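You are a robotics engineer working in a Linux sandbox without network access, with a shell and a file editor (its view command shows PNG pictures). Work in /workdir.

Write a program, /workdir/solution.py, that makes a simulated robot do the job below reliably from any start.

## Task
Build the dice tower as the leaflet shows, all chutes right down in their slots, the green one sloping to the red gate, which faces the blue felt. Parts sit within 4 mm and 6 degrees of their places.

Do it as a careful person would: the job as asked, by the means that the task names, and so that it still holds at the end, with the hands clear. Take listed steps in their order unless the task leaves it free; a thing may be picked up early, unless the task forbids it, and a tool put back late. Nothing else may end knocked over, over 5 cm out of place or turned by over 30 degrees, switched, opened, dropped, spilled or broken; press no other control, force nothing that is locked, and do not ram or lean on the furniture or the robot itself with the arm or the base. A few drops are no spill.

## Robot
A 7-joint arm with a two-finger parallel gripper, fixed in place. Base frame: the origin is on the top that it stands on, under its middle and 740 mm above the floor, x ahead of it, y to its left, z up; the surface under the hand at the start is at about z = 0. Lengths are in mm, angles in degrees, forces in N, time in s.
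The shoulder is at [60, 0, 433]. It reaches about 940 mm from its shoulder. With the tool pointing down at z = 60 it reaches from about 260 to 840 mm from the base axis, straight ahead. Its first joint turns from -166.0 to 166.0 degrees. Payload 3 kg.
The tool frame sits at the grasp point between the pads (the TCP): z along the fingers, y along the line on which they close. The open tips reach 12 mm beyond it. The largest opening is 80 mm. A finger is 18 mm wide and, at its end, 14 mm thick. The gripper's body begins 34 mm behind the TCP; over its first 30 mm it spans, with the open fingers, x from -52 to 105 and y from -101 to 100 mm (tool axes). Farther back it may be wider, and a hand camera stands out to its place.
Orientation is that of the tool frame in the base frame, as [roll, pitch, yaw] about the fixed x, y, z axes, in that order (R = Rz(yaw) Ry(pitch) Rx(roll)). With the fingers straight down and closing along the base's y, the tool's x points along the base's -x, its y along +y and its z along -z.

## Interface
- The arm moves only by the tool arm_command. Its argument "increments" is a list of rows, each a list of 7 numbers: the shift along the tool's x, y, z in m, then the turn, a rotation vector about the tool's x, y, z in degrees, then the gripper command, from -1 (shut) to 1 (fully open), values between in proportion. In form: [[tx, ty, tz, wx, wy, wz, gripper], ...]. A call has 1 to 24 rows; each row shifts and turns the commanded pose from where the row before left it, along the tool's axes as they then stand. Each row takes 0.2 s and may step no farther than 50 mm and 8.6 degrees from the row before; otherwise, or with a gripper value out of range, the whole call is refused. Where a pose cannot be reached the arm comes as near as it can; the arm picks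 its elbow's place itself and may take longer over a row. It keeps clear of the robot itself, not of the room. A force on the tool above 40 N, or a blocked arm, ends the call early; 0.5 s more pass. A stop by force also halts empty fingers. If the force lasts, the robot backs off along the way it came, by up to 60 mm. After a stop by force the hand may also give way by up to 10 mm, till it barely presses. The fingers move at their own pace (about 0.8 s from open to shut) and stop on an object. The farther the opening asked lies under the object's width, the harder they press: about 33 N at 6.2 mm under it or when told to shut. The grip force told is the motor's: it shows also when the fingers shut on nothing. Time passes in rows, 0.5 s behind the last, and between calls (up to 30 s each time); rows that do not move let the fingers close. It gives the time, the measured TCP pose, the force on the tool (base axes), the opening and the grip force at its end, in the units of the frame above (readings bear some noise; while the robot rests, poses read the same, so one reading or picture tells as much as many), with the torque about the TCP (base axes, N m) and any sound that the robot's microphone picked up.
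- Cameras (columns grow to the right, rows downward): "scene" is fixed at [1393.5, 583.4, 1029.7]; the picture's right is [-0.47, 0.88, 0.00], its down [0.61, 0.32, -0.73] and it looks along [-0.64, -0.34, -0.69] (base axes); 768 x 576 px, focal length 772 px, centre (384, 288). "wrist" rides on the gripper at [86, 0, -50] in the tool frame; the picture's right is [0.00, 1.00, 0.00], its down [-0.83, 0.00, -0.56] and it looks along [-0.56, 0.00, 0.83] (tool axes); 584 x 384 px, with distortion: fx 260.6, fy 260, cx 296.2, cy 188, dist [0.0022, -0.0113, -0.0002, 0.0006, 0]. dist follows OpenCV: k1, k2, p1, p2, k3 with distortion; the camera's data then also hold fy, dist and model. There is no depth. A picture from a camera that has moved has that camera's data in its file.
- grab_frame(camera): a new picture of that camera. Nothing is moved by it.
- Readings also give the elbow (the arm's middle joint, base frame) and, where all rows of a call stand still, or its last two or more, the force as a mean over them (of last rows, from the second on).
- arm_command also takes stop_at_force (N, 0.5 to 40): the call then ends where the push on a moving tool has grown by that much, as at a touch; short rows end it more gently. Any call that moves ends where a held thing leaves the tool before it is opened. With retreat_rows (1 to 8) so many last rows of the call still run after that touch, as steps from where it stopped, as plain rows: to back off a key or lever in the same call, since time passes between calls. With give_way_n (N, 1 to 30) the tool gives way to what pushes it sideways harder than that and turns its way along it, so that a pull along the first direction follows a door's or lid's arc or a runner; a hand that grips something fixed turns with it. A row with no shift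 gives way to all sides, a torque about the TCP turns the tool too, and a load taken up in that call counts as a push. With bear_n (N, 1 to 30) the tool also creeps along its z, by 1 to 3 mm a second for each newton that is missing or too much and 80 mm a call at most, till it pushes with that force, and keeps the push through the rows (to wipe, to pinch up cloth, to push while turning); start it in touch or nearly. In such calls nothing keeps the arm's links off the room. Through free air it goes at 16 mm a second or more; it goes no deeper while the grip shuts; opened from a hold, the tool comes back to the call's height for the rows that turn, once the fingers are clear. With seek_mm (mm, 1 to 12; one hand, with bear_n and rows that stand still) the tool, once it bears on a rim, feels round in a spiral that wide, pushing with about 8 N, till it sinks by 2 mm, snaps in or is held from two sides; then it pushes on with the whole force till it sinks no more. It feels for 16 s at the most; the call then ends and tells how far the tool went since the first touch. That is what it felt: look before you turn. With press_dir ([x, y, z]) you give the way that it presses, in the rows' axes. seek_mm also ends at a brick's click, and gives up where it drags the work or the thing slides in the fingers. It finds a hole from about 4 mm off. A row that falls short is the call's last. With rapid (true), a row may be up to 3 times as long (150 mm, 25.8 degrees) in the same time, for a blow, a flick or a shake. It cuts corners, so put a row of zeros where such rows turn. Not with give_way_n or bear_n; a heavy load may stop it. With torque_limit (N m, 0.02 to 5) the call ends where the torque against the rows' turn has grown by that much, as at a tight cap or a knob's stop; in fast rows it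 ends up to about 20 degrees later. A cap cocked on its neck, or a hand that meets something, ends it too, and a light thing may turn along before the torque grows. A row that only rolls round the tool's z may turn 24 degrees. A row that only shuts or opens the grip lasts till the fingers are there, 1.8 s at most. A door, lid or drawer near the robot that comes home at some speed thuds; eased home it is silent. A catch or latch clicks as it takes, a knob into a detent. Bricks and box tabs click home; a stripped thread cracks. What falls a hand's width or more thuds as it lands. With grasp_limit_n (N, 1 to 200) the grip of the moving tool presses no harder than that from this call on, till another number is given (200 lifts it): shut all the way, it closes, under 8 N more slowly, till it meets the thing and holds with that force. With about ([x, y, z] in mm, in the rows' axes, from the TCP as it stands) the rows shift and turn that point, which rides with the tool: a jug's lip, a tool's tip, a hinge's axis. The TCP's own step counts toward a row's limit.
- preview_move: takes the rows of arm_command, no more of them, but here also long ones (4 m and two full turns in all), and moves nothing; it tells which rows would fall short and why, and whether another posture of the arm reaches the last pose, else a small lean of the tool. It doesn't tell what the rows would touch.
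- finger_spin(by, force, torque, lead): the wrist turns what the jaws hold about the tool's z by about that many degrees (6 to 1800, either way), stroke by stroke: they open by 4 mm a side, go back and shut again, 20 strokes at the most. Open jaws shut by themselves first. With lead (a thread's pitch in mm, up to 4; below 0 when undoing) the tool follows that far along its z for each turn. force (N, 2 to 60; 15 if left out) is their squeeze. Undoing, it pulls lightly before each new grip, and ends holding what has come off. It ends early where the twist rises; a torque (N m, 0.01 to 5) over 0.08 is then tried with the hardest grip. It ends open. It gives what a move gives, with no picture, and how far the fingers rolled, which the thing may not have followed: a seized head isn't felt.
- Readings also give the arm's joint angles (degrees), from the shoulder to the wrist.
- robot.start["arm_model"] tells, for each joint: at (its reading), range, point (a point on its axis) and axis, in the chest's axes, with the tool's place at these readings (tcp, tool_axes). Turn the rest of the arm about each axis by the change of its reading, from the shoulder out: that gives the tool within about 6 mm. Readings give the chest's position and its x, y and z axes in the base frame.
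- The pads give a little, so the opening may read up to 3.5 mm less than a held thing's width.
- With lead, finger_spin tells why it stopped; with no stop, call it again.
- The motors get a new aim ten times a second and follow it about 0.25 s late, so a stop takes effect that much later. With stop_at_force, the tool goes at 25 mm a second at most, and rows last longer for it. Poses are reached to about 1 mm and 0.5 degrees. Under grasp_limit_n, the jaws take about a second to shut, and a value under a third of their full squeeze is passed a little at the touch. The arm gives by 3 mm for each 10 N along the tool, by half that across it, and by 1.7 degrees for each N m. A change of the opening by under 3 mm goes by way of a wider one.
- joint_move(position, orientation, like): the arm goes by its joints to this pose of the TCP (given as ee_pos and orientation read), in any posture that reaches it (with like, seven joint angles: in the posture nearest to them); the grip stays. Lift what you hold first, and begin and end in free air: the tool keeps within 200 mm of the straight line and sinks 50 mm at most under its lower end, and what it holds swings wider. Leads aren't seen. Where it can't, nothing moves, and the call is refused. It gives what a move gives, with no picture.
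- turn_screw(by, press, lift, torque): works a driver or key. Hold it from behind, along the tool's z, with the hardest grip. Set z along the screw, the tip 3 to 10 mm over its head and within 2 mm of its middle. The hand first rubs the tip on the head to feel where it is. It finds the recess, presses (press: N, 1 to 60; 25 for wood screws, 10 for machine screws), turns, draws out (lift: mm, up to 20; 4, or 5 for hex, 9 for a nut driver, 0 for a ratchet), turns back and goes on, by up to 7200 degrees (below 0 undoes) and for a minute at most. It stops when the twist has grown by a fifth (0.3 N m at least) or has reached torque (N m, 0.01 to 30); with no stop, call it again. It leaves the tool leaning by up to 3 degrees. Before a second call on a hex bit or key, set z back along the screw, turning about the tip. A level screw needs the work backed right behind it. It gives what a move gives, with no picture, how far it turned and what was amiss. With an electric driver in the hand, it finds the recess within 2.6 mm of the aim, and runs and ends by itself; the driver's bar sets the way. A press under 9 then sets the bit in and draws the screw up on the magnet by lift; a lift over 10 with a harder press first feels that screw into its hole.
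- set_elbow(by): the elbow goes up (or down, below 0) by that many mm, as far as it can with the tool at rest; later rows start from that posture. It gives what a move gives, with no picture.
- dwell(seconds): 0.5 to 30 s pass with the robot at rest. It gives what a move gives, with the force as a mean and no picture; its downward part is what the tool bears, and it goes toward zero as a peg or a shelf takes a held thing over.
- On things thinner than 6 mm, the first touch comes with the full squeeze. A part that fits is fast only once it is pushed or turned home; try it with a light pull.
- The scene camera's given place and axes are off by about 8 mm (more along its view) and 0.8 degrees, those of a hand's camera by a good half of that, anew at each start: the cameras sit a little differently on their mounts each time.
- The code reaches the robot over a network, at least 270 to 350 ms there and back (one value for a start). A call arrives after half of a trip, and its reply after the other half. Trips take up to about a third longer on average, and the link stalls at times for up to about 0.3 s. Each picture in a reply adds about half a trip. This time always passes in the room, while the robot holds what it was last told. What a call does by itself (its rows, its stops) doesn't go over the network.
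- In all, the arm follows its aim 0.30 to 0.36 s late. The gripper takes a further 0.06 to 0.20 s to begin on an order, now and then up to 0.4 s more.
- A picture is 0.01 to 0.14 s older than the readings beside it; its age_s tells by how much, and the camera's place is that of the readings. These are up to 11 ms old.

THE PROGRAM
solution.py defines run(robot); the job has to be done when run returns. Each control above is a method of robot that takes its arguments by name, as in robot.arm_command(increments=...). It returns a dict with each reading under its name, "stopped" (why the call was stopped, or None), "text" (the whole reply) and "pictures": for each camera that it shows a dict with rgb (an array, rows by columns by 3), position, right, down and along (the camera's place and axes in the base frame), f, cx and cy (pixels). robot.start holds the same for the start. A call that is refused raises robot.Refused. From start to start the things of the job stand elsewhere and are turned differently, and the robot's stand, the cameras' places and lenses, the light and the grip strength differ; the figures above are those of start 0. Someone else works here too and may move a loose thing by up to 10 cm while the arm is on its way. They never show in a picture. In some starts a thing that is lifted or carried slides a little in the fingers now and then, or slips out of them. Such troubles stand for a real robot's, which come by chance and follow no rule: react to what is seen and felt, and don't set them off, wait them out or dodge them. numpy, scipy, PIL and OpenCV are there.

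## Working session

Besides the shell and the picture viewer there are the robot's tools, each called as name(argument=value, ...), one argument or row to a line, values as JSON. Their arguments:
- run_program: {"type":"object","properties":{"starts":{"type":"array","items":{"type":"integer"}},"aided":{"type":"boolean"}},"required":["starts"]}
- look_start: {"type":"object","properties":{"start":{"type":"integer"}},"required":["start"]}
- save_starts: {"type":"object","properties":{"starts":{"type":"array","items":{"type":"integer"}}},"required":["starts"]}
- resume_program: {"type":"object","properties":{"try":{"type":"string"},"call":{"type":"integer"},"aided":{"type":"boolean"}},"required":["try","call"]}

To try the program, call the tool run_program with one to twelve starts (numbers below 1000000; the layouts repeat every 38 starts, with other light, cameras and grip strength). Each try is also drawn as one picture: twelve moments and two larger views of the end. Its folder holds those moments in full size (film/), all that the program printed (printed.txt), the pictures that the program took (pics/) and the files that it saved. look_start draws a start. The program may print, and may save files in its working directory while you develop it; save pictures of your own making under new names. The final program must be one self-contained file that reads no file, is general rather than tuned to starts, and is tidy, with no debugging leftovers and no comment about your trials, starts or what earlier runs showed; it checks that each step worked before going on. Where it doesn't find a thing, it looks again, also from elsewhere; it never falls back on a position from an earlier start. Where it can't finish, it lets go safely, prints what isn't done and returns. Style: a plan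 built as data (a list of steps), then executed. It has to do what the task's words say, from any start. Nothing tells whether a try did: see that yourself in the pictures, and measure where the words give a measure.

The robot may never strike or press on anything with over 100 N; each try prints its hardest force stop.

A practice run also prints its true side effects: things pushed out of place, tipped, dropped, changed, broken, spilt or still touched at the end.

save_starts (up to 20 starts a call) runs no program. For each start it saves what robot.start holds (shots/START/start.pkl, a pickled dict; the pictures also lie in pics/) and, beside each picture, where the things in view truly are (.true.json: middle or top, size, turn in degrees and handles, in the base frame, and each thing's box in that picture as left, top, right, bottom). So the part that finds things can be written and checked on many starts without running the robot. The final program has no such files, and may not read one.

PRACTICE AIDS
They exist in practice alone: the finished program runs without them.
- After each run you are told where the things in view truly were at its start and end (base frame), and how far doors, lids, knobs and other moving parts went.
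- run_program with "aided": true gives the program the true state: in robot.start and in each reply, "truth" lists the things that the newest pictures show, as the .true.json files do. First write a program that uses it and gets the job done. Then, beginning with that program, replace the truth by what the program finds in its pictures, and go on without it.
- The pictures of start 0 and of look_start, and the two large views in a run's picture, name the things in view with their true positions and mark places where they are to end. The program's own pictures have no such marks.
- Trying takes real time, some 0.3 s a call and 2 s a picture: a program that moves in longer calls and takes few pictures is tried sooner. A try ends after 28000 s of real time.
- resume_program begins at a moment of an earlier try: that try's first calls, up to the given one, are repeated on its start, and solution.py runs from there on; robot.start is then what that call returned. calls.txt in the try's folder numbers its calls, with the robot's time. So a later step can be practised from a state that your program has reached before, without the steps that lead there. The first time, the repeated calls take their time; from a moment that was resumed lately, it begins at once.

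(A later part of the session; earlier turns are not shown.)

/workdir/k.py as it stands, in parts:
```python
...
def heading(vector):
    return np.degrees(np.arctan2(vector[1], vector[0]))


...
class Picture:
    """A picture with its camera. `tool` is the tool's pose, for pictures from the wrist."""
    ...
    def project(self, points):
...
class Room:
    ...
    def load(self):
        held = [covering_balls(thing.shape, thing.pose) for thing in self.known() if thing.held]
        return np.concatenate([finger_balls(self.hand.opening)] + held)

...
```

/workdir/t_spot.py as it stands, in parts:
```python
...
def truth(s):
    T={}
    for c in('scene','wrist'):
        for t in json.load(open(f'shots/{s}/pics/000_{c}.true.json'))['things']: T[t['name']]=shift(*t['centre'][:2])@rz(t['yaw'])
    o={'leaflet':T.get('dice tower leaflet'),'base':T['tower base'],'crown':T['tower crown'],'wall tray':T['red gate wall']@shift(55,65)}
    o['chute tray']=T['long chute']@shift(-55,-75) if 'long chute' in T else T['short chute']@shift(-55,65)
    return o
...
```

```bash
cd /workdir && cat src/h_build.py; cat dev.py dev_tail.py show.py t_spot.py reach.py
```

```text
# ---------------------------------------------------------------------------------- building

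# How a part goes into the tower. It always goes in along its own -z.
#   seats:    its place in the tower's frame; more than one where it may be turned round
#   grips:    tool poses in the part's frame, each with a cost
#   approach: offsets from the seat, in the tower's frame, that lead up to it
#   let_go:   how far short of the seat the fingers have to let go of it
#   play:     sideways offsets to try in turn where it catches
#   force:    the push that counts as catching
#   guides:   parts of the tower that it has to pass through or over
Fitting = namedtuple("Fitting", "part seats grips approach let_go play force guides")

SIDE_WALLS = ("first side wall", "second side wall")
END_WALLS = ("red wall", "blue wall")


def search_pattern(pitch, doubt, count):
    """Offsets on a grid, the likeliest first."""
    offsets = grid(np.arange(-6, 7) * pitch, np.arange(-6, 7) * pitch, 0)
    return offsets[np.argsort(np.linalg.norm(offsets[:, :2] / doubt, axis=1), kind="stable")[1:count + 1]]


def fingertip(turn):
    """The lowest point of the shut fingers, from the TCP, for a tool that is turned like this."""
    lean = turn[2, 0]
    return turn[:3, :3] @ (-9 * np.sign(lean) * (abs(lean) > 0.1), 0, 12)


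def wall_fitting(part, seats, aside=0.0, let_go=0.0):
    turns = [(rz(turn) @ ry(tilt) @ DOWN, abs(tilt) / 100)
             for tilt in (0, 10, -10, 20, -20, 30, -30, 40, -40) for turn in (0, 180)]
    grips = [(up(WALL_HEIGHT - (18 if let_go else 26) - fingertip(turn)[2]) @ turn, cost) for turn, cost in turns]
    approach = [np.array([aside, 0, TAB + 25]), Z * (TAB + 14), Z * (TAB + 5)]
    return Fitting(part, seats, grips, approach, let_go, search_pattern(1.2, (1.6, 1), 26), 7, ())


def chute_fitting(part, slot, nose):
    height = SHAPES[part].middle[2] * 2
    depth = (28 - SLOTS[slot][2] * SLOTS[slot][0]) * np.sqrt(2) + SLOT_WIDTH / 2
    seats = [up(0.6) @ slot_frame(slot) @ rz(turn) @ up(-nose) for turn in (0, 180)]
    grips = [(up(height - 10) @ rz(turn) @ DOWN, 0) for turn in (0, 180)]
    approach = [seats[0][:3, 2] * (nose + depth + out) for out in (50, 16, 6)]
    return Fitting(part, seats, grips, approach, 0.0, search_pattern(1.0, (3.2, 1), 22), 4, SIDE_WALLS)


def crown_fitting():
    seats = [up(WALL_HEIGHT - SKIRT) @ rz(turn) for turn in (0, 90, 180, 270)]
    grips = [(up(25.5) @ rz(side) @ shift(0, 33.2) @ rz(turn) @ ry(tilt) @ DOWN, abs(tilt) / 150)
             for tilt in (0, 15, -15, 30, -30) for side in (0, 90, 180, 270) for turn in (0, 180)]
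    approach = [Z * (SKIRT + height) for height in (35, 16, 6)]
    return Fitting("crown", seats, grips, approach, 0.0, search_pattern(2.0, (1, 1), 20), 5, SIDE_WALLS + END_WALLS)


class Builder(Room):
    """Puts the parts into the tower."""

    def __init__(self, robot):
        super().__init__(robot)
        self.way_out = []

    def leave(self):
        """Backs out of a narrow place the way that the hand came."""
        way, self.way_out = self.way_out, []
        if way:
            self.hand.move(*way, mm=8)

    def paths(self, fitting, grip, tower=None):
        """For each seat, the tool's path from free air to where it lets go."""
        tower = self.tower if tower is None else tower
        return [[tower @ shift(*offset) @ seat @ grip for offset in fitting.approach]
                + [tower @ seat @ up(fitting.let_go) @ grip] for seat in fitting.seats]

    # ---- picking

    def view_plate(self, part):
        """Measures a plate in its rack, and which way round it stands; returns the picture if it is there."""
        height = part.shape.middle[2] * 2
        yaw = heading(part.pose[:3, 0])
        picture = self.look(apply(part.pose, (0, 0, height * 0.62)),
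                            [yaw + turn for turn in (55, 125, -55, -125, 80, -100, 100, -80)],
                            (42, 52), (190, 230) if height > 100 else (140, 180), part)
        trials = [Thing(part.name, part.shape, part.pose @ rz(turn)) for turn in (0, 180)[:1 + (part.shape is SIDE_WALL)]]
        quality = [fit([picture], trial, self.known([part.name]), (3, 3, 0.1, 0.2, 0.1, 1.2)).quality for trial in trials]
        if max(quality) > 0.45:
            part.pose = trials[np.argmax(quality)].pose
            return picture
        return None

    def view_crown(self, crown):
        centre = apply(crown.pose, crown.shape.middle)
        picture = self.look(centre, outward(centre, 0, 40, -40, 80, -80, 120, -120, 180), (70, 58), (160, 200), crown)
        return picture if self.measure("crown", [picture], (2.5, 2.5, 0.3, 0, 0, 2), 0.45) else None

    def find(self, part):
        """Returns a close picture of a part where it waits; looks further round if it has been moved."""
        if part.name in RACKS:
            picture = self.view_plate(part)
            if picture is None:
                self.locate(RACKS[part.name][0])
                picture = self.view_plate(part)
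        else:
            picture = self.view_crown(part) if part.pose is not None else None
            for name in ("crown", "wall tray", "base", "chute tray"):
                pose = self.things[name].pose
                if picture is None and pose is not None and self.spot_crown([self.overview(pose[:3, 3])], pose[:3, 3], 300):
                    picture = self.view_crown(part)
        if picture is None:
            raise Trouble(f"cannot find the {part.name}")
        return picture

    def choose_grip(self, part, fitting):
        """The grip, and the posture above it, that suit both picking and placing and keep the carry short."""
        pick_boxes, place_boxes = self.boxes([part.name]), self.boxes([part.name, *self.built])
        best, choice = -np.inf, None
        for grip, cost in fitting.grips:
            if worth(1.0) - cost < best:
                continue
            at = part.pose @ grip
            picks, pick_ease = usable_postures([up(45) @ at, at], pick_boxes, finger_balls(34))
            for path in self.paths(fitting, grip) if len(picks) and worth(pick_ease.max()) - cost > best else ():
                places, place_ease = usable_postures(path, place_boxes, finger_balls(14), step=6.0)
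                if not len(places):
                    continue
                value = (worth(np.minimum(pick_ease[:, None], place_ease)) - cost
                         - np.linalg.norm(picks[:, None] - places, axis=2) / 900
                         - np.linalg.norm(picks - self.hand.q, axis=1)[:, None] / 4000).max(1)
                if value.max() > best:
                    best, choice = value.max(), (grip, picks[value.argmax()])
        if choice is None:
            raise Trouble(f"no grip on the {part.name} is within reach")
        trace("grip", part.name, untwist(choice[0] @ DOWN), best, choice[1])
        return choice

    def pick(self, part, fitting):
        hand = self.hand
        pictures = [self.find(part)]
        grip, q = self.choose_grip(part, fitting)
        self.go(q)
        hand.set_jaws(34)
        pictures.append(self.picture())
        doubt = (0.7, 0.7, 0.1, 0.2, 0.1, 0.5)
        if not (self.measure(part.name, pictures[1:], doubt, 0.4) and self.measure(part.name, pictures, doubt, 0.4)):
            raise Trouble(f"the {part.name} has moved")
        at = part.pose @ grip
        self.way_out = [up(45) @ at]
        hand.move(up(26) @ at, mm=10)
        if hand.feel(at, force=8, mm=3):
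            raise Trouble(f"the fingers met something at the {part.name}")
        hand.settle()
        hand.set_jaws(0)
        thickness = 11 if part.shape is CROWN else 5
        trace("closed", hand.opening)
        if abs(hand.opening - thickness) > 2.5:
            hand.set_jaws(34)
            raise Trouble(f"the fingers missed the {part.name}")
        slip = untwist(inv(self.picture().tool) @ part.pose @ grip)
        trace("in hand", slip)
        part.pose, part.held = twist(slip * [1, 0, 1, 0, 1, 0]) @ inv(grip), True
        self.racked.discard(part.name)
        if hand.feel(up(22) @ hand.aim, force=15, mm=4):
            raise Trouble(f"the {part.name} is stuck")
        self.leave()
        self.check_hold(part, self.picture())

    def check_hold(self, part, picture):
        pivot = inv(part.pose)[:3, 3]
        if part.shape is CROWN:
            self.measure(part.name, [picture], (2, 0.4, 2, 0.5, 3, 0.5), 0.4, pivot)
        else:
            fit([picture], Thing(part.name, part.shape, part.pose, True), [], (3, 0.3, 4, 0.3, 3, 0.3), pivot)

    # ---- placing

    def aim_at(self, part, fitting, seat):
        """Looks at the tower from where the hand is; returns where the seat is, or None if the tower has moved."""
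        picture = self.picture()
        self.check_hold(part, picture)
        seen = self.measure("base", [picture], (1.5, 1.5, 0, 0, 0, 0.7), 0.45, TOWER[:3, 3])
        place = self.tower @ seat
        offsets = []
        for name in fitting.guides:
            wall = self.things[name]
            seen |= self.measure(name, [picture], (0.4, 0.4, 0.1, 0.8, 0.2, 0.5), 0.55, (0, 0, TAB))
            level = apply(wall.pose, Z * (seat @ shift(*part.shape.middle))[2, 3])
            offsets.append(level)
            trace("wall", name, untwist(inv(self.tower) @ wall.pose)[[0, 1, 5]], apply(inv(self.tower), level))
        if not seen:
            return None
        if offsets:
            middle = apply(inv(self.tower), np.mean(offsets[:2], 0))
            if len(offsets) > 2:
                middle[0] = apply(inv(self.tower), np.mean(offsets[2:], 0))[0]
            place = self.tower @ shift(*middle[:2]) @ seat
        return place

    def carry(self, part, fitting):
        """Brings the held part to the mouth of its seat; returns the seat and the hand's error there."""
        hand = self.hand
        for _ in range(3):
            _, index, q = best_posture(self.paths(fitting, inv(part.pose)), self.boxes(self.built), hand.q, finger_balls(14))
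            if q is None:
                raise Trouble(f"the place of the {part.name} is out of reach")
            self.go(q)
            seat = fitting.seats[index]
            place = self.aim_at(part, fitting, seat)
            if place is not None:
                way = [shift(*self.tower[:3, :3] @ offset) @ place @ inv(part.pose) for offset in fitting.approach]
                self.way_out = way[1::-1]
                if hand.feel(way[1], way[2], force=5, mm=4):
                    raise Trouble(f"the {part.name} met something on its way")
                hand.rest()
                error = apply(hand.pose, part.pose[:3, 3]) - apply(hand.aim, part.pose[:3, 3])
                place = self.aim_at(part, fitting, seat)
                if place is not None:
                    return place, error
                self.leave()
            self.locate("base")
        raise Trouble("the base does not stay in its place")

    def feel_in(self, part, fitting, place, error):
        """Slides the held part into its place; where it catches, backs off and tries again a little to the side."""
        hand = self.hand

        def tool(offset, height):
            return shift(*-error) @ place @ shift(*offset) @ up(height) @ inv(part.pose)

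        def height_now():
            return (inv(place) @ hand.pose @ part.pose)[2, 3]

        centre = offset = np.zeros(3)
        lowest, tries, way = np.inf, iter(()), [tool(offset, height_now() - 1.5)]
        while True:
            touched = hand.feel(*way, tool(offset, fitting.let_go or -5), force=fitting.force)
            height = height_now()
            trace("feel", touched, offset[:2], height, untwist(inv(place) @ hand.pose @ part.pose))
            if height < fitting.let_go + 5:
                return
            if height < lowest - 4:
                lowest, centre, tries = height, offset, iter(fitting.play)
            way = [tool(offset, height + 4)]
            step = next(tries, None)
            if step is None:
                raise Trouble(f"the {part.name} does not go in")
            offset = centre + step
            way.append(tool(offset, height + 4))

    def release(self, part, place):
        hand = self.hand
        hand.set_jaws(hand.opening + 10)
        part.pose, part.held = place, False

    def press_home(self, part, fitting):
        """Presses on a plate's top edge with the shut fingertips; the depth of the touch shows that it is home."""
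        hand = self.hand
        held = inv(part.pose) @ hand.aim
        grip = frame(held[:3, :3], part.shape.middle * 2 - fingertip(held))
        hand.move(part.pose @ up(grip[2, 3] + 22 - held[2, 3]) @ held, part.pose @ up(22) @ grip, mm=6)
        hand.set_jaws(0)
        touched = hand.feel(part.pose @ up(6) @ grip, force=fitting.force, mm=2.5) or hand.feel(
            part.pose @ up(-5) @ grip, force=fitting.force)
        height = (inv(part.pose) @ hand.pose)[2, 3] - grip[2, 3]
        trace("press", touched, height)
        if not touched or height > 3:
            raise Trouble(f"the {part.name} is not home")

    def install(self, fitting):
        part = self.things[fitting.part]
        if not part.held:
            self.pick(part, fitting)
        place, error = self.carry(part, fitting)
        self.feel_in(part, fitting, place, error)
        self.release(part, place)
        self.built.append(part.name)
        self.way_out = [place @ up(75) @ inv(place) @ self.hand.aim]
        if part.shape is not CROWN:
            self.press_home(part, fitting)
        self.leave()
        self.measure(part.name, [self.picture()], (0.5, 0.5, 1, 1, 0.5, 0.5), 0.4)


# ------------------------------------------------------------------------------------ the plan

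Step = namedtuple("Step", "title action arguments")

PLAN = [
    Step("find the kit", Builder.survey, ()),
    Step("measure the camera's mount", Builder.calibrate_camera, ()),
    Step("stand the first side wall", Builder.install, (wall_fitting("first side wall", [shift(0, WALL_OFFSET)]),)),
    Step("stand the second side wall", Builder.install, (wall_fitting("second side wall", [shift(0, -WALL_OFFSET)]),)),
    Step("slide in the green chute", Builder.install, (chute_fitting("green chute", "low", 34),)),
    Step("slide in the middle chute", Builder.install, (chute_fitting("first yellow chute", "middle", 14),)),
    Step("slide in the top chute", Builder.install, (chute_fitting("second yellow chute", "top", 14),)),
    Step("stand the red gate wall", Builder.install,
         (wall_fitting("red wall", [shift(WALL_OFFSET) @ rz(90), shift(WALL_OFFSET) @ rz(-90)], aside=25),)),
    Step("stand the blue wall", Builder.install,
         (wall_fitting("blue wall", [shift(-WALL_OFFSET) @ rz(90), shift(-WALL_OFFSET) @ rz(-90)], aside=-25, let_go=11),)),
    Step("put on the crown", Builder.install, (crown_fitting(),)),
]


def run(robot):
    builder = Builder(robot)
    for step in PLAN:
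        step.action(builder, *step.arguments)
"""dev.py [last step] [run folder, step to resume]"""
import sys,glob,base64,pickle
src=''.join(open(f).read() for f in sorted(glob.glob('/workdir/src/[a-z]_*.py')))
open('/workdir/k.py','w').write(src+'\ndef trace(*a): pass\n')
last=int(sys.argv[1]) if len(sys.argv)>1 else 99
tail=open('/workdir/dev_tail.py').read()+f'\n_LAST={last}\n'
if len(sys.argv)>3:
    d=glob.glob(f'/workdir/runs/{sys.argv[2]}*')[0]; raw=open(f'{d}/ck{sys.argv[3]}.pkl','rb').read()
    tail+=f'_RESUME=pickle.loads(base64.b64decode({base64.b64encode(raw)!r}))\n'
    print('resume',d,'call',pickle.loads(raw)['calls'])
else: tail+='_RESUME=None\n'
open('/workdir/solution.py','w').write(src+tail)
compile(src+tail,'s','exec')


# ======== dev wrapper ========
import pickle, base64, os, sys, time as _time, traceback
np.set_printoptions(precision=2, suppress=True, linewidth=250)
_S = dict(calls=0, pics=0, fits=0, B=None)
def _fmt(a):
    if isinstance(a, (float, np.floating)): return f"{a:.2f}"
    if isinstance(a, (list, tuple)): return "[" + " ".join(_fmt(x) for x in a) + "]"
    return str(a)
def trace(*a):
    with open("trace.txt", "a") as f: f.write(f"[{_S['calls']}] " + " ".join(_fmt(x) for x in a) + "\n")
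class _Count:
    def __init__(s, r): s._r = r; s.start = r.start; s.Refused = r.Refused
    def __getattr__(s, n):
        f = getattr(s._r, n)
        def g(**k):
            _S['calls'] += 1
            r = f(**k)
            if r.get('stopped'): trace('STOP', n, r['stopped'][:60], r.get('ft_force'), r.get('wrist_torque')); open('stops.txt', 'a').write(r['text'] + '\n\n')
            _S['t'] = r.get('time'); _S['f'] = r.get('ft_force'); _S['tq'] = r.get('wrist_torque')
            if 'truth' in r: _S['truth'] = r['truth']
            if n == 'joint_move': trace('  hop', np.array(r['joint angles']), np.array(r['ee_pos']), r['grip_width'], r['time'])
            for key in r:
                if 'sound' in key or 'micro' in key or 'heard' in key: trace('SOUND', key, r[key])
            return r
        return g
_pic0 = Room.picture
def _pic(self, camera="wrist", data=None):
    d = data or self.hand.robot.grab_frame(camera=camera)["pictures"][camera]
    p = _pic0(self, camera, d); p.n = _S['pics'] = _S['pics'] + 1
    trace('pic', p.n, camera)
    T = _S.get('truth')
    if T is not None:
        T = T['things'] if isinstance(T, dict) else T
        for t in self.things.values():
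            if t.held and T:
                est = apply(t.seen_at(p), t.shape.middle)
                b = min(T, key=lambda e: np.linalg.norm(np.array(e['centre']) - est))
                trace('  TRUTH held', b['name'], 'err(tool)', (np.array(b['centre']) - est) @ self.hand.pose[:3, :3], 'tilt', b['tilt'], 'est', np.degrees(np.arccos(t.seen_at(p)[2, 2])), 'yaw', b['yaw'], 'est', heading(t.seen_at(p)[:3, 0]))
    pickle.dump(dict(data={k: v for k, v in d.items() if k != 'rgb'}, png=cv2.imencode('.png', np.asarray(d['rgb']))[1], camera=camera, q=self.hand.q, opening=self.hand.opening, corr=self.correction[camera].copy(), white=p.white,
                     things={n: (t.pose, t.held) for n, t in self.things.items()}, pose=self.hand.pose, truth=T), open(f"p{p.n:03d}.pkl", "wb"))
    return p
Room.picture = _pic
_fit0 = fit
def fit(pictures, thing, others, doubt, pivot=(0, 0, 0), **k):
    before = thing.pose
    r = _fit0(pictures, thing, others, doubt, pivot, **k)
    _S['fits'] += 1
    trace('  fit', _S['fits'], thing.name, 'held' if thing.held else '', 'pics', [getattr(p, 'n', 0) for p in pictures], f"q {r.quality:.2f} n {r.count}", r.moved, r.spread)
    with open("fits.pkl", "ab") as f:
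        pickle.dump(dict(id=_S['fits'], name=thing.name, held=thing.held, before=before, after=thing.pose, pics=[getattr(p, 'n', 0) for p in pictures], corr=pictures[0].correction.copy(), doubt=doubt, pivot=pivot, others=[(o.name, o.pose, o.held) for o in others if o is not thing]), f)
    return r
def _state(B):
    d = {k: v for k, v in B.__dict__.items() if k not in ('hand', 'things', 'scene_pictures')}
    return dict(d=d, things={n: {k: v for k, v in t.__dict__.items() if k != 'shape'} for n, t in B.things.items()}, aim=B.hand.aim, jaws=B.hand.jaws, calls=_S['calls'], pics=_S['pics'], fits=_S['fits'])
def _wrap(i, step):
    def action(B, *a):
        if _RESUME is not None and i < _RESUME['step']: return
        if _RESUME is not None and not _S.get('loaded'):
            _S['loaded'] = True
            B.__dict__.update(_RESUME['d'])
            for n, v in _RESUME['things'].items(): B.things[n].__dict__.update(v)
            B.hand.aim, B.hand.jaws = _RESUME['aim'], _RESUME['jaws']
            _S.update(calls=_RESUME['calls'], pics=_RESUME['pics'], fits=_RESUME['fits'])
        if i > _LAST: return
        if not os.path.exists(f"ck{i}.pkl"):
            B.hand.rest()
            pickle.dump(dict(_state(B), step=i), open(f"ck{i}.pkl", "wb"))
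        trace('==== step', i, step.title, 't', _S.get('t'), 'cpu', _time.process_time())
        try: return step.action(B, *a)
        except Exception as e:
            trace('TROUBLE', repr(e) if isinstance(e, Trouble) else traceback.format_exc()); raise
    return step._replace(action=action)
PLAN = [_wrap(i, s) for i, s in enumerate(PLAN)]
_run0 = run
def run(robot):
    try: _run0(_Count(robot))
    except Trouble as e: print('TROUBLE', e)
"""show.py run f12 p7 ... : overlays of fits / plain pictures"""
import sys,glob,pickle
from k import *
def rundir(r): return glob.glob(f'/workdir/runs/{r}*')[0]
def getpic(d,n,corr=None):
    x=pickle.load(open(f'{d}/p{n:03d}.pkl','rb')); data=dict(x['data'],rgb=cv2.imdecode(x['png'],1))
    p=Picture(data,x['corr'] if corr is None else corr,x['q'],x['opening'],x['camera']=='wrist',x['white']); p.x=x; p.n=n; return p
def getfits(d):
    out={}
    with open(f'{d}/fits.pkl','rb') as f:
        while True:
            try: x=pickle.load(f); out[x['id']]=x
            except EOFError: return out
def mk(name,pose,held):
    t=Thing(name,SHAPES[name],pose); t.held=held; return t
def draw(p,things=(),others=(),S=1.6,gamma=.75):
    im=cv2.resize((255*(p.rgb[:,:,::-1]/255)**gamma).astype(np.uint8),None,fx=S,fy=S,interpolation=cv2.INTER_CUBIC)
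    for t in things:
        e=find_edges(p,t,list(others),np.zeros(3),3)
        if e is None: continue
        miss,w=nearest_steps(e,np.zeros(len(e.pixels)),.8)
        for u,m,ww in zip(e.pixels,miss,w):
            cv2.circle(im,tuple(np.round(((u+.5)*S-.5)*8).astype(int).tolist()),7,(0,255,0) if ww>.25 else (255,0,255),-1,cv2.LINE_AA,3)
    if p.tool is not None: im=im[::-1,::-1].copy()
    else: im=cv2.resize(im,(int(584*S),int(384*S)))
    cv2.putText(im,str(p.n),(5,25),0,.8,(0,255,255),2)
    return im
def tile(ims,name='v/a.jpg',cols=None):
    cols=cols or (1 if len(ims)==1 else 2 if len(ims)<=4 else 3)
    ims=ims+[np.zeros_like(ims[0])]*(-len(ims)%cols)
    cv2.imwrite('/workdir/'+name,np.vstack([np.hstack(ims[i:i+cols]) for i in range(0,len(ims),cols)]))
if __name__=='__main__':
    d=rundir(sys.argv[1]); ims=[]; S=1.4 if len(sys.argv)<=6 else 1.0
    for a in sys.argv[2:]:
        if a[0]=='f':
            F=getfits(d); fs=[F[int(i)] for i in a[1:].split(',')]; f=fs[0]
            ims.append(draw(getpic(d,f['pics'][-1],f['corr']),[mk(g['name'],g['after'],g['held']) for g in fs],[mk(*o) for o in f['others'] if o[0] not in [g['name'] for g in fs]],S))
        else: ims.append(draw(getpic(d,int(a[1:])),S=S))
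    tile(ims)
from k import *
import pickle,json,time,sys
np.set_printoptions(precision=1,suppress=True,linewidth=200)
print(MOUNT)
def truth(s):
    T={}
    for c in('scene','wrist'):
        for t in json.load(open(f'shots/{s}/pics/000_{c}.true.json'))['things']: T[t['name']]=shift(*t['centre'][:2])@rz(t['yaw'])
    o={'leaflet':T.get('dice tower leaflet'),'base':T['tower base'],'crown':T['tower crown'],'wall tray':T['red gate wall']@shift(55,65)}
    o['chute tray']=T['long chute']@shift(-55,-75) if 'long chute' in T else T['short chute']@shift(-55,65)
    return o
if __name__=='__main__':
  for s in range(38):
    d=pickle.load(open(f'shots/{s}/start.pkl','rb')); t0=time.time()
    P=Picture(d['pictures']['scene'],np.eye(4),np.array(d['joint angles']),80,False); T=truth(s); out=f'{s:2d}'
    lf=None
    for n,sg in SIGNS.items():
        pose,q=sg.spot([P],(400,0),900,levels=(0,8) if n=='crown' else (0,))
        if n=='leaflet' and pose is not None:
            cv2.fillConvexPoly(P.free,cv2.convexHull(P.project(apply(pose,on_board((-215,215),(0,305)))).astype(np.int32)),0)
        if pose is None: out+=f' | {n} none'; continue
        if T[n] is None: out+=f' | {n[:5]} {q:.2f}   ?    ?'; continue
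        e=untwist(inv(T[n])@pose); out+=f' | {n[:5]} {q:.2f} {np.hypot(*e[:2]):3.0f} {(e[5]+sg.turns/2)%sg.turns-sg.turns/2:4.0f}'
    print(out,round(time.time()-t0,1),flush=True)
from k import *
import json,glob,time
np.set_printoptions(precision=2,suppress=True,linewidth=200)
def truth(s):
    T={}
    for f in glob.glob(f'/workdir/shots/{s}/pics/*.true.json'):
        for t in json.load(open(f))['things']: T.setdefault(t['name'],{})[tuple(t['centre'])]=t
    T={n:list(v.values()) for n,v in T.items()}
    P=lambda t,z=0: shift(*t['centre'][:2],z)@rz(t['yaw'])
    out={'base':P(T['tower base'][0]),'leaflet':P(T['dice tower leaflet'][0])}
    c=T['tower crown'][0]; out['crown']=P(c,c['centre'][2]-15)
    r,b=T['red gate wall'][0],T['blue end wall'][0]
    out['wall tray']=shift(*r['centre'][:2],0)@rz(heading(np.array(b['centre'])-r['centre'])-90)@shift(55,65,0)
    g=T['long chute'][0]; y=max(T['short chute'],key=lambda t:np.linalg.norm(np.array(t['centre'])-g['centre']))
    out['chute tray']=shift(*g['centre'][:2],0)@rz(heading(np.array(g['centre'])-y['centre'])-90)@shift(-55,-75,0)
    return out
```

```bash
cd /workdir && ls runs/013_start3 runs/013_start3/film; cat runs/013_start3/trace.txt; cat runs/013_start3/stops.txt; cat runs/013_start3/printed.txt; cat mont.py; ls shots/3 shots/3/pics; python3 -c "
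import pickle
d=pickle.load(open('shots/3/start.pkl','rb'))
print(d.keys()); print(d['text'][:3000])
"
```

```text
runs/013_start3:
calls.txt
ck0.pkl
film
film.png
p001.pkl
pics
printed.txt
solution.py
stops.txt
trace.txt

runs/013_start3/film:
00_0s.png
01_0s.png
02_0s.png
03_7s.png
04_7s.png
05_7s.png
06_7s.png
07_7s.png
08_7s.png
09_7s.png
10_7s.png
11_7s.png
[1] ==== step 0 find the kit t 1.20 cpu 1.68
[1] pic 1 scene
[3] STOP joint_move the arm was blocked (upper arm on something outside); the co [-0.90 0.10 0.40] [-0.05 -0.02 0.02]
[3]   hop [-78.5 -43.9  13.3 127.7  10.1  94.6 -17.3] [ 236.6 -263.6  627.6] 80.10 6.50
[3] TROUBLE Trouble('the arm was stopped (the arm was blocked (upper arm on something outside); the commanded pose is now the measured one)')
time: 6.5
ee_pos: [236.6, -263.6, 627.6]
orientation: [179.4, 1.0, 129.5]
ft_force: [-0.9, 0.1, 0.4]
wrist_torque: [-0.05, -0.02, 0.02]
grip_width: 80.1
gripper_force: 0.1
joint angles: [-78.5, -43.9, 13.3, 127.7, 10.1, 94.6, -17.3]
elbow: [46.7, 165.4, 715.3]
the upper arm leant on something, up to 44 N
chest position: [-0.1, -0.0, 433.2]
chest axes: [[1.0, 0.0, 0.0], [0.0, 1.0, 0.0003], [0.0, -0.0003, 1.0]]
hardest press of base, trunk or arm so far: 41 N
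stops so far: 1
stopped: the arm was blocked (upper arm on something outside); the commanded pose is now the measured one

TROUBLE the arm was stopped (the arm was blocked (upper arm on something outside); the commanded pose is now the measured one)
import pickle,cv2,numpy as np,json
for k in range(0,38,6):
    ims=[]
    for s in range(k,k+6):
        if s>37: ims.append(np.zeros((576,768,3),np.uint8)); continue
        d=pickle.load(open(f'shots/{s}/start.pkl','rb'))
        im=d['pictures']['scene']['rgb'][:,:,::-1].copy()
        cv2.putText(im,str(s),(10,40),0,1.4,(0,255,255),2)
        ims.append(im)
    m=np.vstack([np.hstack(ims[:3]),np.hstack(ims[3:])])
    cv2.imwrite(f'v/m{k}.jpg',cv2.resize(m,None,fx=.8,fy=.8,interpolation=cv2.INTER_AREA))
for s in range(38):
    d=pickle.load(open(f'shots/{s}/start.pkl','rb'))
    T={}
    for c in('scene','wrist'):
        L=json.load(open(f'shots/{s}/pics/000_{c}.true.json'))['things']
        for t in L: T[(t['name'],tuple(t['centre']))]=t
    p=d['pictures']['scene']
    print(s,'ee',np.round(d['ee_pos']).astype(int).tolist(),'cam',np.round(p['position']).astype(int).tolist(),p['f'], ' | '.join(f"{n.replace('tower','').replace('wall','').replace('chute','').replace('slotted','').replace(' ','')[:5]} {c[0]:.0f},{c[1]:.0f},{t['yaw']:.0f}" for (n,c),t in T.items() if 'tray' not in n))
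shots/3:
pics
start.pkl

shots/3/pics:
000_scene.json
000_scene.png
000_scene.true.json
000_wrist.json
000_wrist.png
000_wrist.true.json
dict_keys(['stopped', 'text', 'time', 'ee_pos', 'orientation', 'ft_force', 'wrist_torque', 'grip_width', 'gripper_force', 'joint angles', 'elbow', 'chest position', 'chest axes', 'pictures', 'arm_model'])
time: 0.0
ee_pos: [350.8, -335.4, 273.1]
orientation: [-180.0, 0.0, -180.0]
ft_force: [0.5, 0.1, 0.6]
wrist_torque: [0.02, -0.01, 0.03]
grip_width: 80.1
gripper_force: 0.1
joint angles: [-48.5, -1.9, -0.6, 147.8, 0.0, 34.1, -49.0]
elbow: [107.8, -53.4, 752.5]
chest position: [-0.1, -0.0, 433.2]
chest axes: [[1.0, -0.0004, 0.0], [0.0004, 1.0, 0.0], [0.0, 0.0, 1.0]]
```

```bash
cd /workdir && python3 -c "
import pickle,numpy as np
from t_spot import truth
from k import *
np.set_printoptions(precision=0,suppress=True,linewidth=200)
for s in range(38):
    d=pickle.load(open(f'shots/{s}/start.pkl','rb'))
    T=truth(s)
    sc=d['pictures']['scene']; eye=np.array(sc['position']); al=np.array(sc['along']); mid=eye-al*eye[2]/al[2]
    f=lambda p: 'None' if p is None else '(%4.0f,%4.0f,%4.0f)'%(p[0,3],p[1,3],heading(p[:3,0]))
    print('%2d'%s,'ee',np.array(d['ee_pos']),'q',np.array(d['joint angles']),'mid',mid[:2],' '.join(n[:2]+f(p) for n,p in T.items()))
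"
```

```text
[[  0.   -0.8  -0.6  86.1]
 [  1.    0.    0.    0. ]
 [  0.   -0.6   0.8 -50.2]
 [  0.    0.    0.    1. ]]
 0 ee [256. 387. 364.] q [ 62. -14.   2. 145.   0.  49.  63.] mid [434.  72.] le( 306, 338,  55) ba( 548, 135,-145) cr( 843, 325,  73) wa( 762, 321,  52) ch( 322, -83,  43)
 1 ee [406. 266. 261.] q [ 36.  -1.   2. 149.   0.  32.  38.] mid [531. 386.] le( 491,  15,-178) ba( 442, 276, 122) cr(  88, 369, 121) wa( 156, 358,-176) ch( 772, 323,-161)
 2 ee [451. 296. 304.] q [ 37.   1.   0. 138.   0.  41.  37.] mid [578.  33.] le( 365, 363,  46) ba( 530, 179,  31) cr( 671,  74,  20) wa( 835, 371,  63) ch( 407, -83,  43)
 3 ee [ 351. -335.  273.] q [-48.  -2.  -1. 148.   0.  34. -49.] mid [ 355. -428.] le( 399, -57,  19) ba( 381,-416, 180) cr( 743,-380, -79) wa( 687,-410,  11) ch(  73,-382,   0)
 4 ee [485.   8. 362.] q [  0. -16.   1. 147.   0.  49.   1.] mid [459.  85.] leNone ba( 510, 169, -13) cr( 785, 400, -53) wa( 754, 370,  53) ch( 342, -60,  34)
 5 ee [506. 240. 320.] q [ 28.   2.   0. 134.   0.  44.  28.] mid [497. -24.] le( 306, 343,  42) ba( 514,  76, -67) cr( 662, 391,-147) wa( 735, 348,  22) ch( 286,-133,  55)
 6 ee [434. 332. 284.] q [ 41.   5.   1. 137.  -0.  38.  42.] mid [500. 384.] le( 390,  65, 178) ba( 403, 378, -97) cr(  46, 364,-172) wa(  94, 408,-172) ch( 745, 366, 154)
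 7 ee [ 398. -334.  268.] q [-44.   3.  -0. 142.   0.  35. -45.] mid [ 394. -495.] leNone ba( 252,-450,  85) cr( 334, -89,  13) wa( 325,-156,  93) ch( 335,-757, 103)
 8 ee [475.  97. 289.] q [ 11.  -7.   3. 150.   0.  36.  13.] mid [542. 417.] le( 454,  33,-179) ba( 518, 337, -71) cr(  96, 359,-155) wa( 159, 352,-167) ch( 788, 324,-167)
 9 ee [485.  16. 318.] q [  0. -11.   2. 150.   0.  41.   2.] mid [415.  85.] leNone ba( 588, 192, -77) cr( 670, 459, 151) wa( 742, 427,  47) ch( 336, -10,  40)
10 ee [466. 310. 319.] q [ 37.   3.   0. 133.   0.  44.  37.] mid [404.  44.] le( 309, 374,  29) ba( 503, 157, -89) cr( 663, 384,  63) wa( 746, 363,  50) ch( 340,-121,  43)
11 ee [ 150. -450.  347.] q [-78.  -8.  -0. 142.  -0.  47. -79.] mid [ 396. -488.] leNone ba( 434,-339,-129) cr( 612,-481, 177) wa( 809,-370,  -7) ch( 144,-377,  11)
12 ee [490.  69. 350.] q [  7. -13.   2. 146.   1.  47.   9.] mid [494. 445.] le( 460,  20, 174) ba( 446, 357,  11) cr(  74, 334,-149) wa( 132, 314,-172) ch( 775, 329,-155)
13 ee [282. 385. 340.] q [ 57. -10.   4. 145.   1.  45.  59.] mid [518. 398.] leNone ba( 439, 334,  63) cr(  89, 366,-173) wa( 147, 342, 175) ch( 782, 319,-173)
14 ee [310. 374. 310.] q [ 53.  -6.   4. 146.   1.  40.  56.] mid [596. 351.] leNone ba( 443, 380, 122) cr( 106, 316,-152) wa( 153, 331,-173) ch( 784, 326,-171)
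15 ee [441. 344. 366.] q [ 41.  -1.   1. 130.   0.  51.  42.] mid [483.  17.] le( 288, 374,  41) ba( 557, 173, -86) cr( 798, 396,  14) wa( 735, 380,  55) ch( 311, -76,  41)
16 ee [481.  64. 303.] q [  6.  -9.   2. 150.   1.  39.   8.] mid [540. 191.] leNone ba( 445, 299,  84) cr( 643, 233, -44) wa( 734, 470,  39) ch( 316,  33,  38)
17 ee [ 517. -132.  262.] q [-62.   6.  45. 142.  -7.  34. -11.] mid [574.  63.] leNone ba( 547, 115,  83) cr( 778, 436, -97) wa( 779, 362,  63) ch( 315, -63,  43)
18 ee [324. 329. 291.] q [ 49.  -8.   2. 151.   1.  36.  51.] mid [441. 137.] le( 288, 489,  32) ba( 529, 232, 143) cr( 630, 465, 134) wa( 713, 467,  60) ch( 323,  31,  55)
19 ee [489.  97. 335.] q [ 10. -10.   3. 146.   1.  44.  12.] mid [489. -10.] le( 325, 318,  45) ba( 637, 121, 154) cr( 848, 314,  67) wa( 800, 283,  42) ch( 351,-101,  40)
20 ee [ 139. -501.  318.] q [-80.   2.  -1. 134.   0.  44. -81.] mid [ 413. -491.] leNone ba( 422,-399,  71) cr( 668,-312,   7) wa( 749,-377,   8) ch( 133,-380,   4)
21 ee [ 45. 499. 300.] q [ 92.   3.   0. 136.   0.  41.  92.] mid [487. 331.] leNone ba( 395, 352,  96) cr(   6, 373, -10) wa(  48, 335, 177) ch( 672, 362,-176)
22 ee [ 468. -128.  313.] q [ 24. -13. -42. 149. -13.  41.  -8.] mid [615.   4.] leNone ba( 556, 104,   0) cr( 760, 429, 138) wa( 774, 364,  46) ch( 338,-110,  37)
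23 ee [161. 451. 318.] q [ 74.  -5.   3. 143.   0.  42.  77.] mid [468. 403.] leNone ba( 504, 278, 102) cr( 100, 320, 171) wa( 175, 327, 172) ch( 750, 331, 170)
24 ee [315. 291. 329.] q [ 47. -19.   2. 156.   1.  43.  48.] mid [483. 146.] le( 307, 333,  54) ba( 564, 113, 120) cr( 824, 373,  73) wa( 770, 361,  43) ch( 358, -97,  50)
25 ee [302. 447. 288.] q [ 59.   6.   2. 135.  -0.  39.  62.] mid [529. 379.] leNone ba( 548, 292, -91) cr(  73, 379, 160) wa( 150, 331,-167) ch( 781, 348,-172)
26 ee [545.  28. 360.] q [  0.  -5.   3. 136.   0.  49.   3.] mid [383.  85.] leNone ba( 487, 158, -95) cr( 764, 443,-110) wa( 760, 352,  38) ch( 320, -66,  53)
27 ee [479. 290. 292.] q [ 33.   5.   1. 135.  -0.  40.  35.] mid [559. 303.] le( 440,  11, 175) ba( 550, 402, -91) cr(  87, 362,-161) wa( 180, 329,-161) ch( 794, 328,-155)
28 ee [-43. 408. 314.] q [ 54. -17.  52. 150.  20.  43.  89.] mid [338. 414.] le( -88, 515,  87) ba( 148, 514, -68) cr( 340, 503,  31) wa( 254, 831,  87) ch( 267, 221,  91)
29 ee [451.   9. 348.] q [  1. -20.   0. 154.   0.  47.   1.] mid [488. -22.] le( 325, 306,  36) ba( 533,  64,-112) cr( 773, 396, 177) wa( 768, 319,  36) ch( 311,-158,  38)
30 ee [484. -30. 346.] q [ -3. -14.  -1. 148.  -0.  46.  -4.] mid [536. 428.] le( 474,  21,-169) ba( 464, 426,   1) cr( 115, 352,-171) wa( 174, 328, 177) ch( 797, 321,-174)
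31 ee [470. -21. 308.] q [ -0. -12.  -3. 153.  -1.  39.  -2.] mid [509. 320.] le( 432, -39, 178) ba( 481, 261,-122) cr(  21, 314,-179) wa(  77, 283, 169) ch( 739, 280,-173)
32 ee [ 491. -250.  301.] q [-28.   3.  -2. 137.   0.  41. -30.] mid [380.  46.] leNone ba( 566, 137, -52) cr( 780, 436, 147) wa( 750, 366,  58) ch( 350, -94,  40)
33 ee [ 438. -208.  353.] q [ 15. -18. -43. 146. -17.  49. -16.] mid [517. 110.] leNone ba( 467, 178,-149) cr( 766, 463, -41) wa( 798, 396,  36) ch( 326, -53,  43)
34 ee [503. 188. 352.] q [ 21.  -5.   2. 137.   0.  48.  23.] mid [535. 400.] le( 498,  10,-169) ba( 466, 388, 147) cr( 109, 344,-158) wa( 172, 334,-170) ch( 788, 319,-164)
35 ee [484. 282. 338.] q [ 33.   0.   0. 133.   0.  47.  34.] mid [486. 393.] leNone ba( 279, 421,  90) cr( 330, 793, -86) wa( 342, 759,  99) ch( 347, 125, 101)
36 ee [ 383. -195.  288.] q [-28. -15.  -3. 159.  -1.  36. -30.] mid [518.  25.] leNone ba( 517, 200,-139) cr( 759, 428,  14) wa( 758, 358,  40) ch( 312, -85,  30)
37 ee [473. 109. 316.] q [ 12. -10.   2. 149.   1.  41.  14.] mid [462.  23.] le( 310, 335,  49) ba( 545, 116,  79) cr( 785, 422,  41) wa( 757, 376,  47) ch( 348,-107,  45)
```

View /workdir/runs/013_start3/film/11_7s.png

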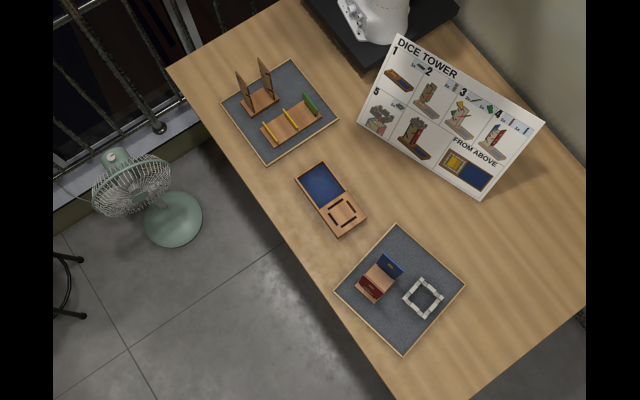

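View /workdir/runs/013_start3/film.png

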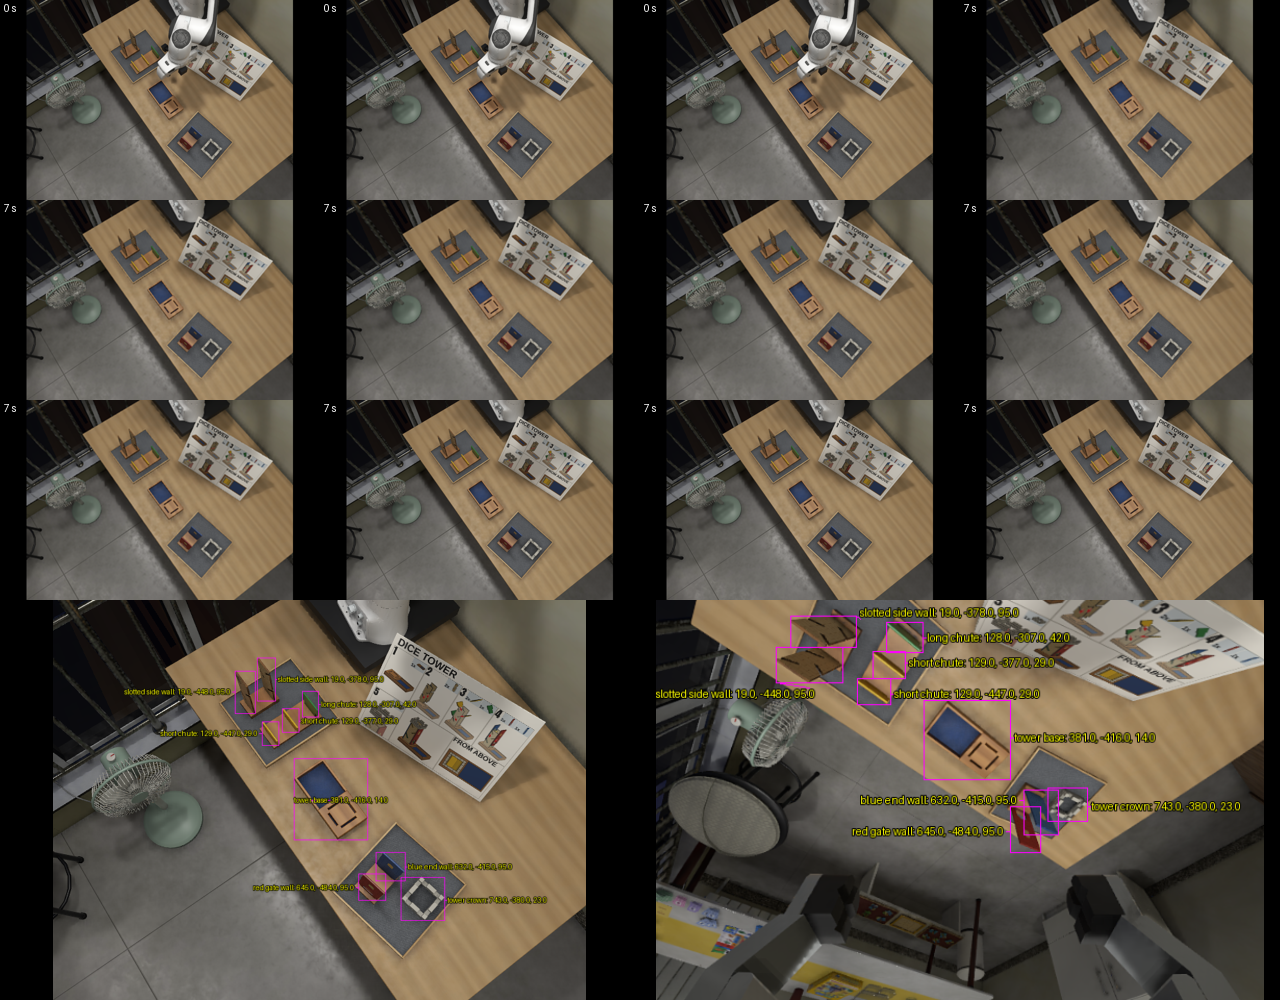

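```bash
cd /workdir && cat > top.py <<'E'
import pickle,cv2,numpy as np
from k import *
ims=[]
for s in range(38):
    d=pickle.load(open(f'shots/{s}/start.pkl','rb'))
    P=Picture(d['pictures']['scene'],np.eye(4),np.array(d['joint angles']),80,False)
    xs=np.arange(1400,-700,-7.); ys=np.arange(1200,-1200,-7.)
    X_,Y_=np.meshgrid(xs,ys,indexing='ij')
    px=P.project(np.stack([X_,Y_,0*X_],-1)).astype(np.float32)
    im=cv2.remap(d['pictures']['scene']['rgb'][:,:,::-1].copy(),px[...,0],px[...,1],cv2.INTER_LINEAR)
    im=(255*(im/255)**.7).astype(np.uint8)
    c=(int(1200/7),int(1400/7)); cv2.circle(im,c,3,(0,0,255),-1)
    for r in(300,600,900): cv2.circle(im,c,int(r/7),(0,255,255),1)
    cv2.putText(im,str(s),(5,25),0,.8,(0,255,255),2); ims.append(im)
ims+=[ims[0]*0]*2
for k in (0,20):
    cv2.imwrite(f'v/top{k}.jpg',np.vstack([np.hstack(ims[k+i:k+i+5]) for i in range(0,20,5)]))
E
python3 top.py
```

```text
(no output)
```

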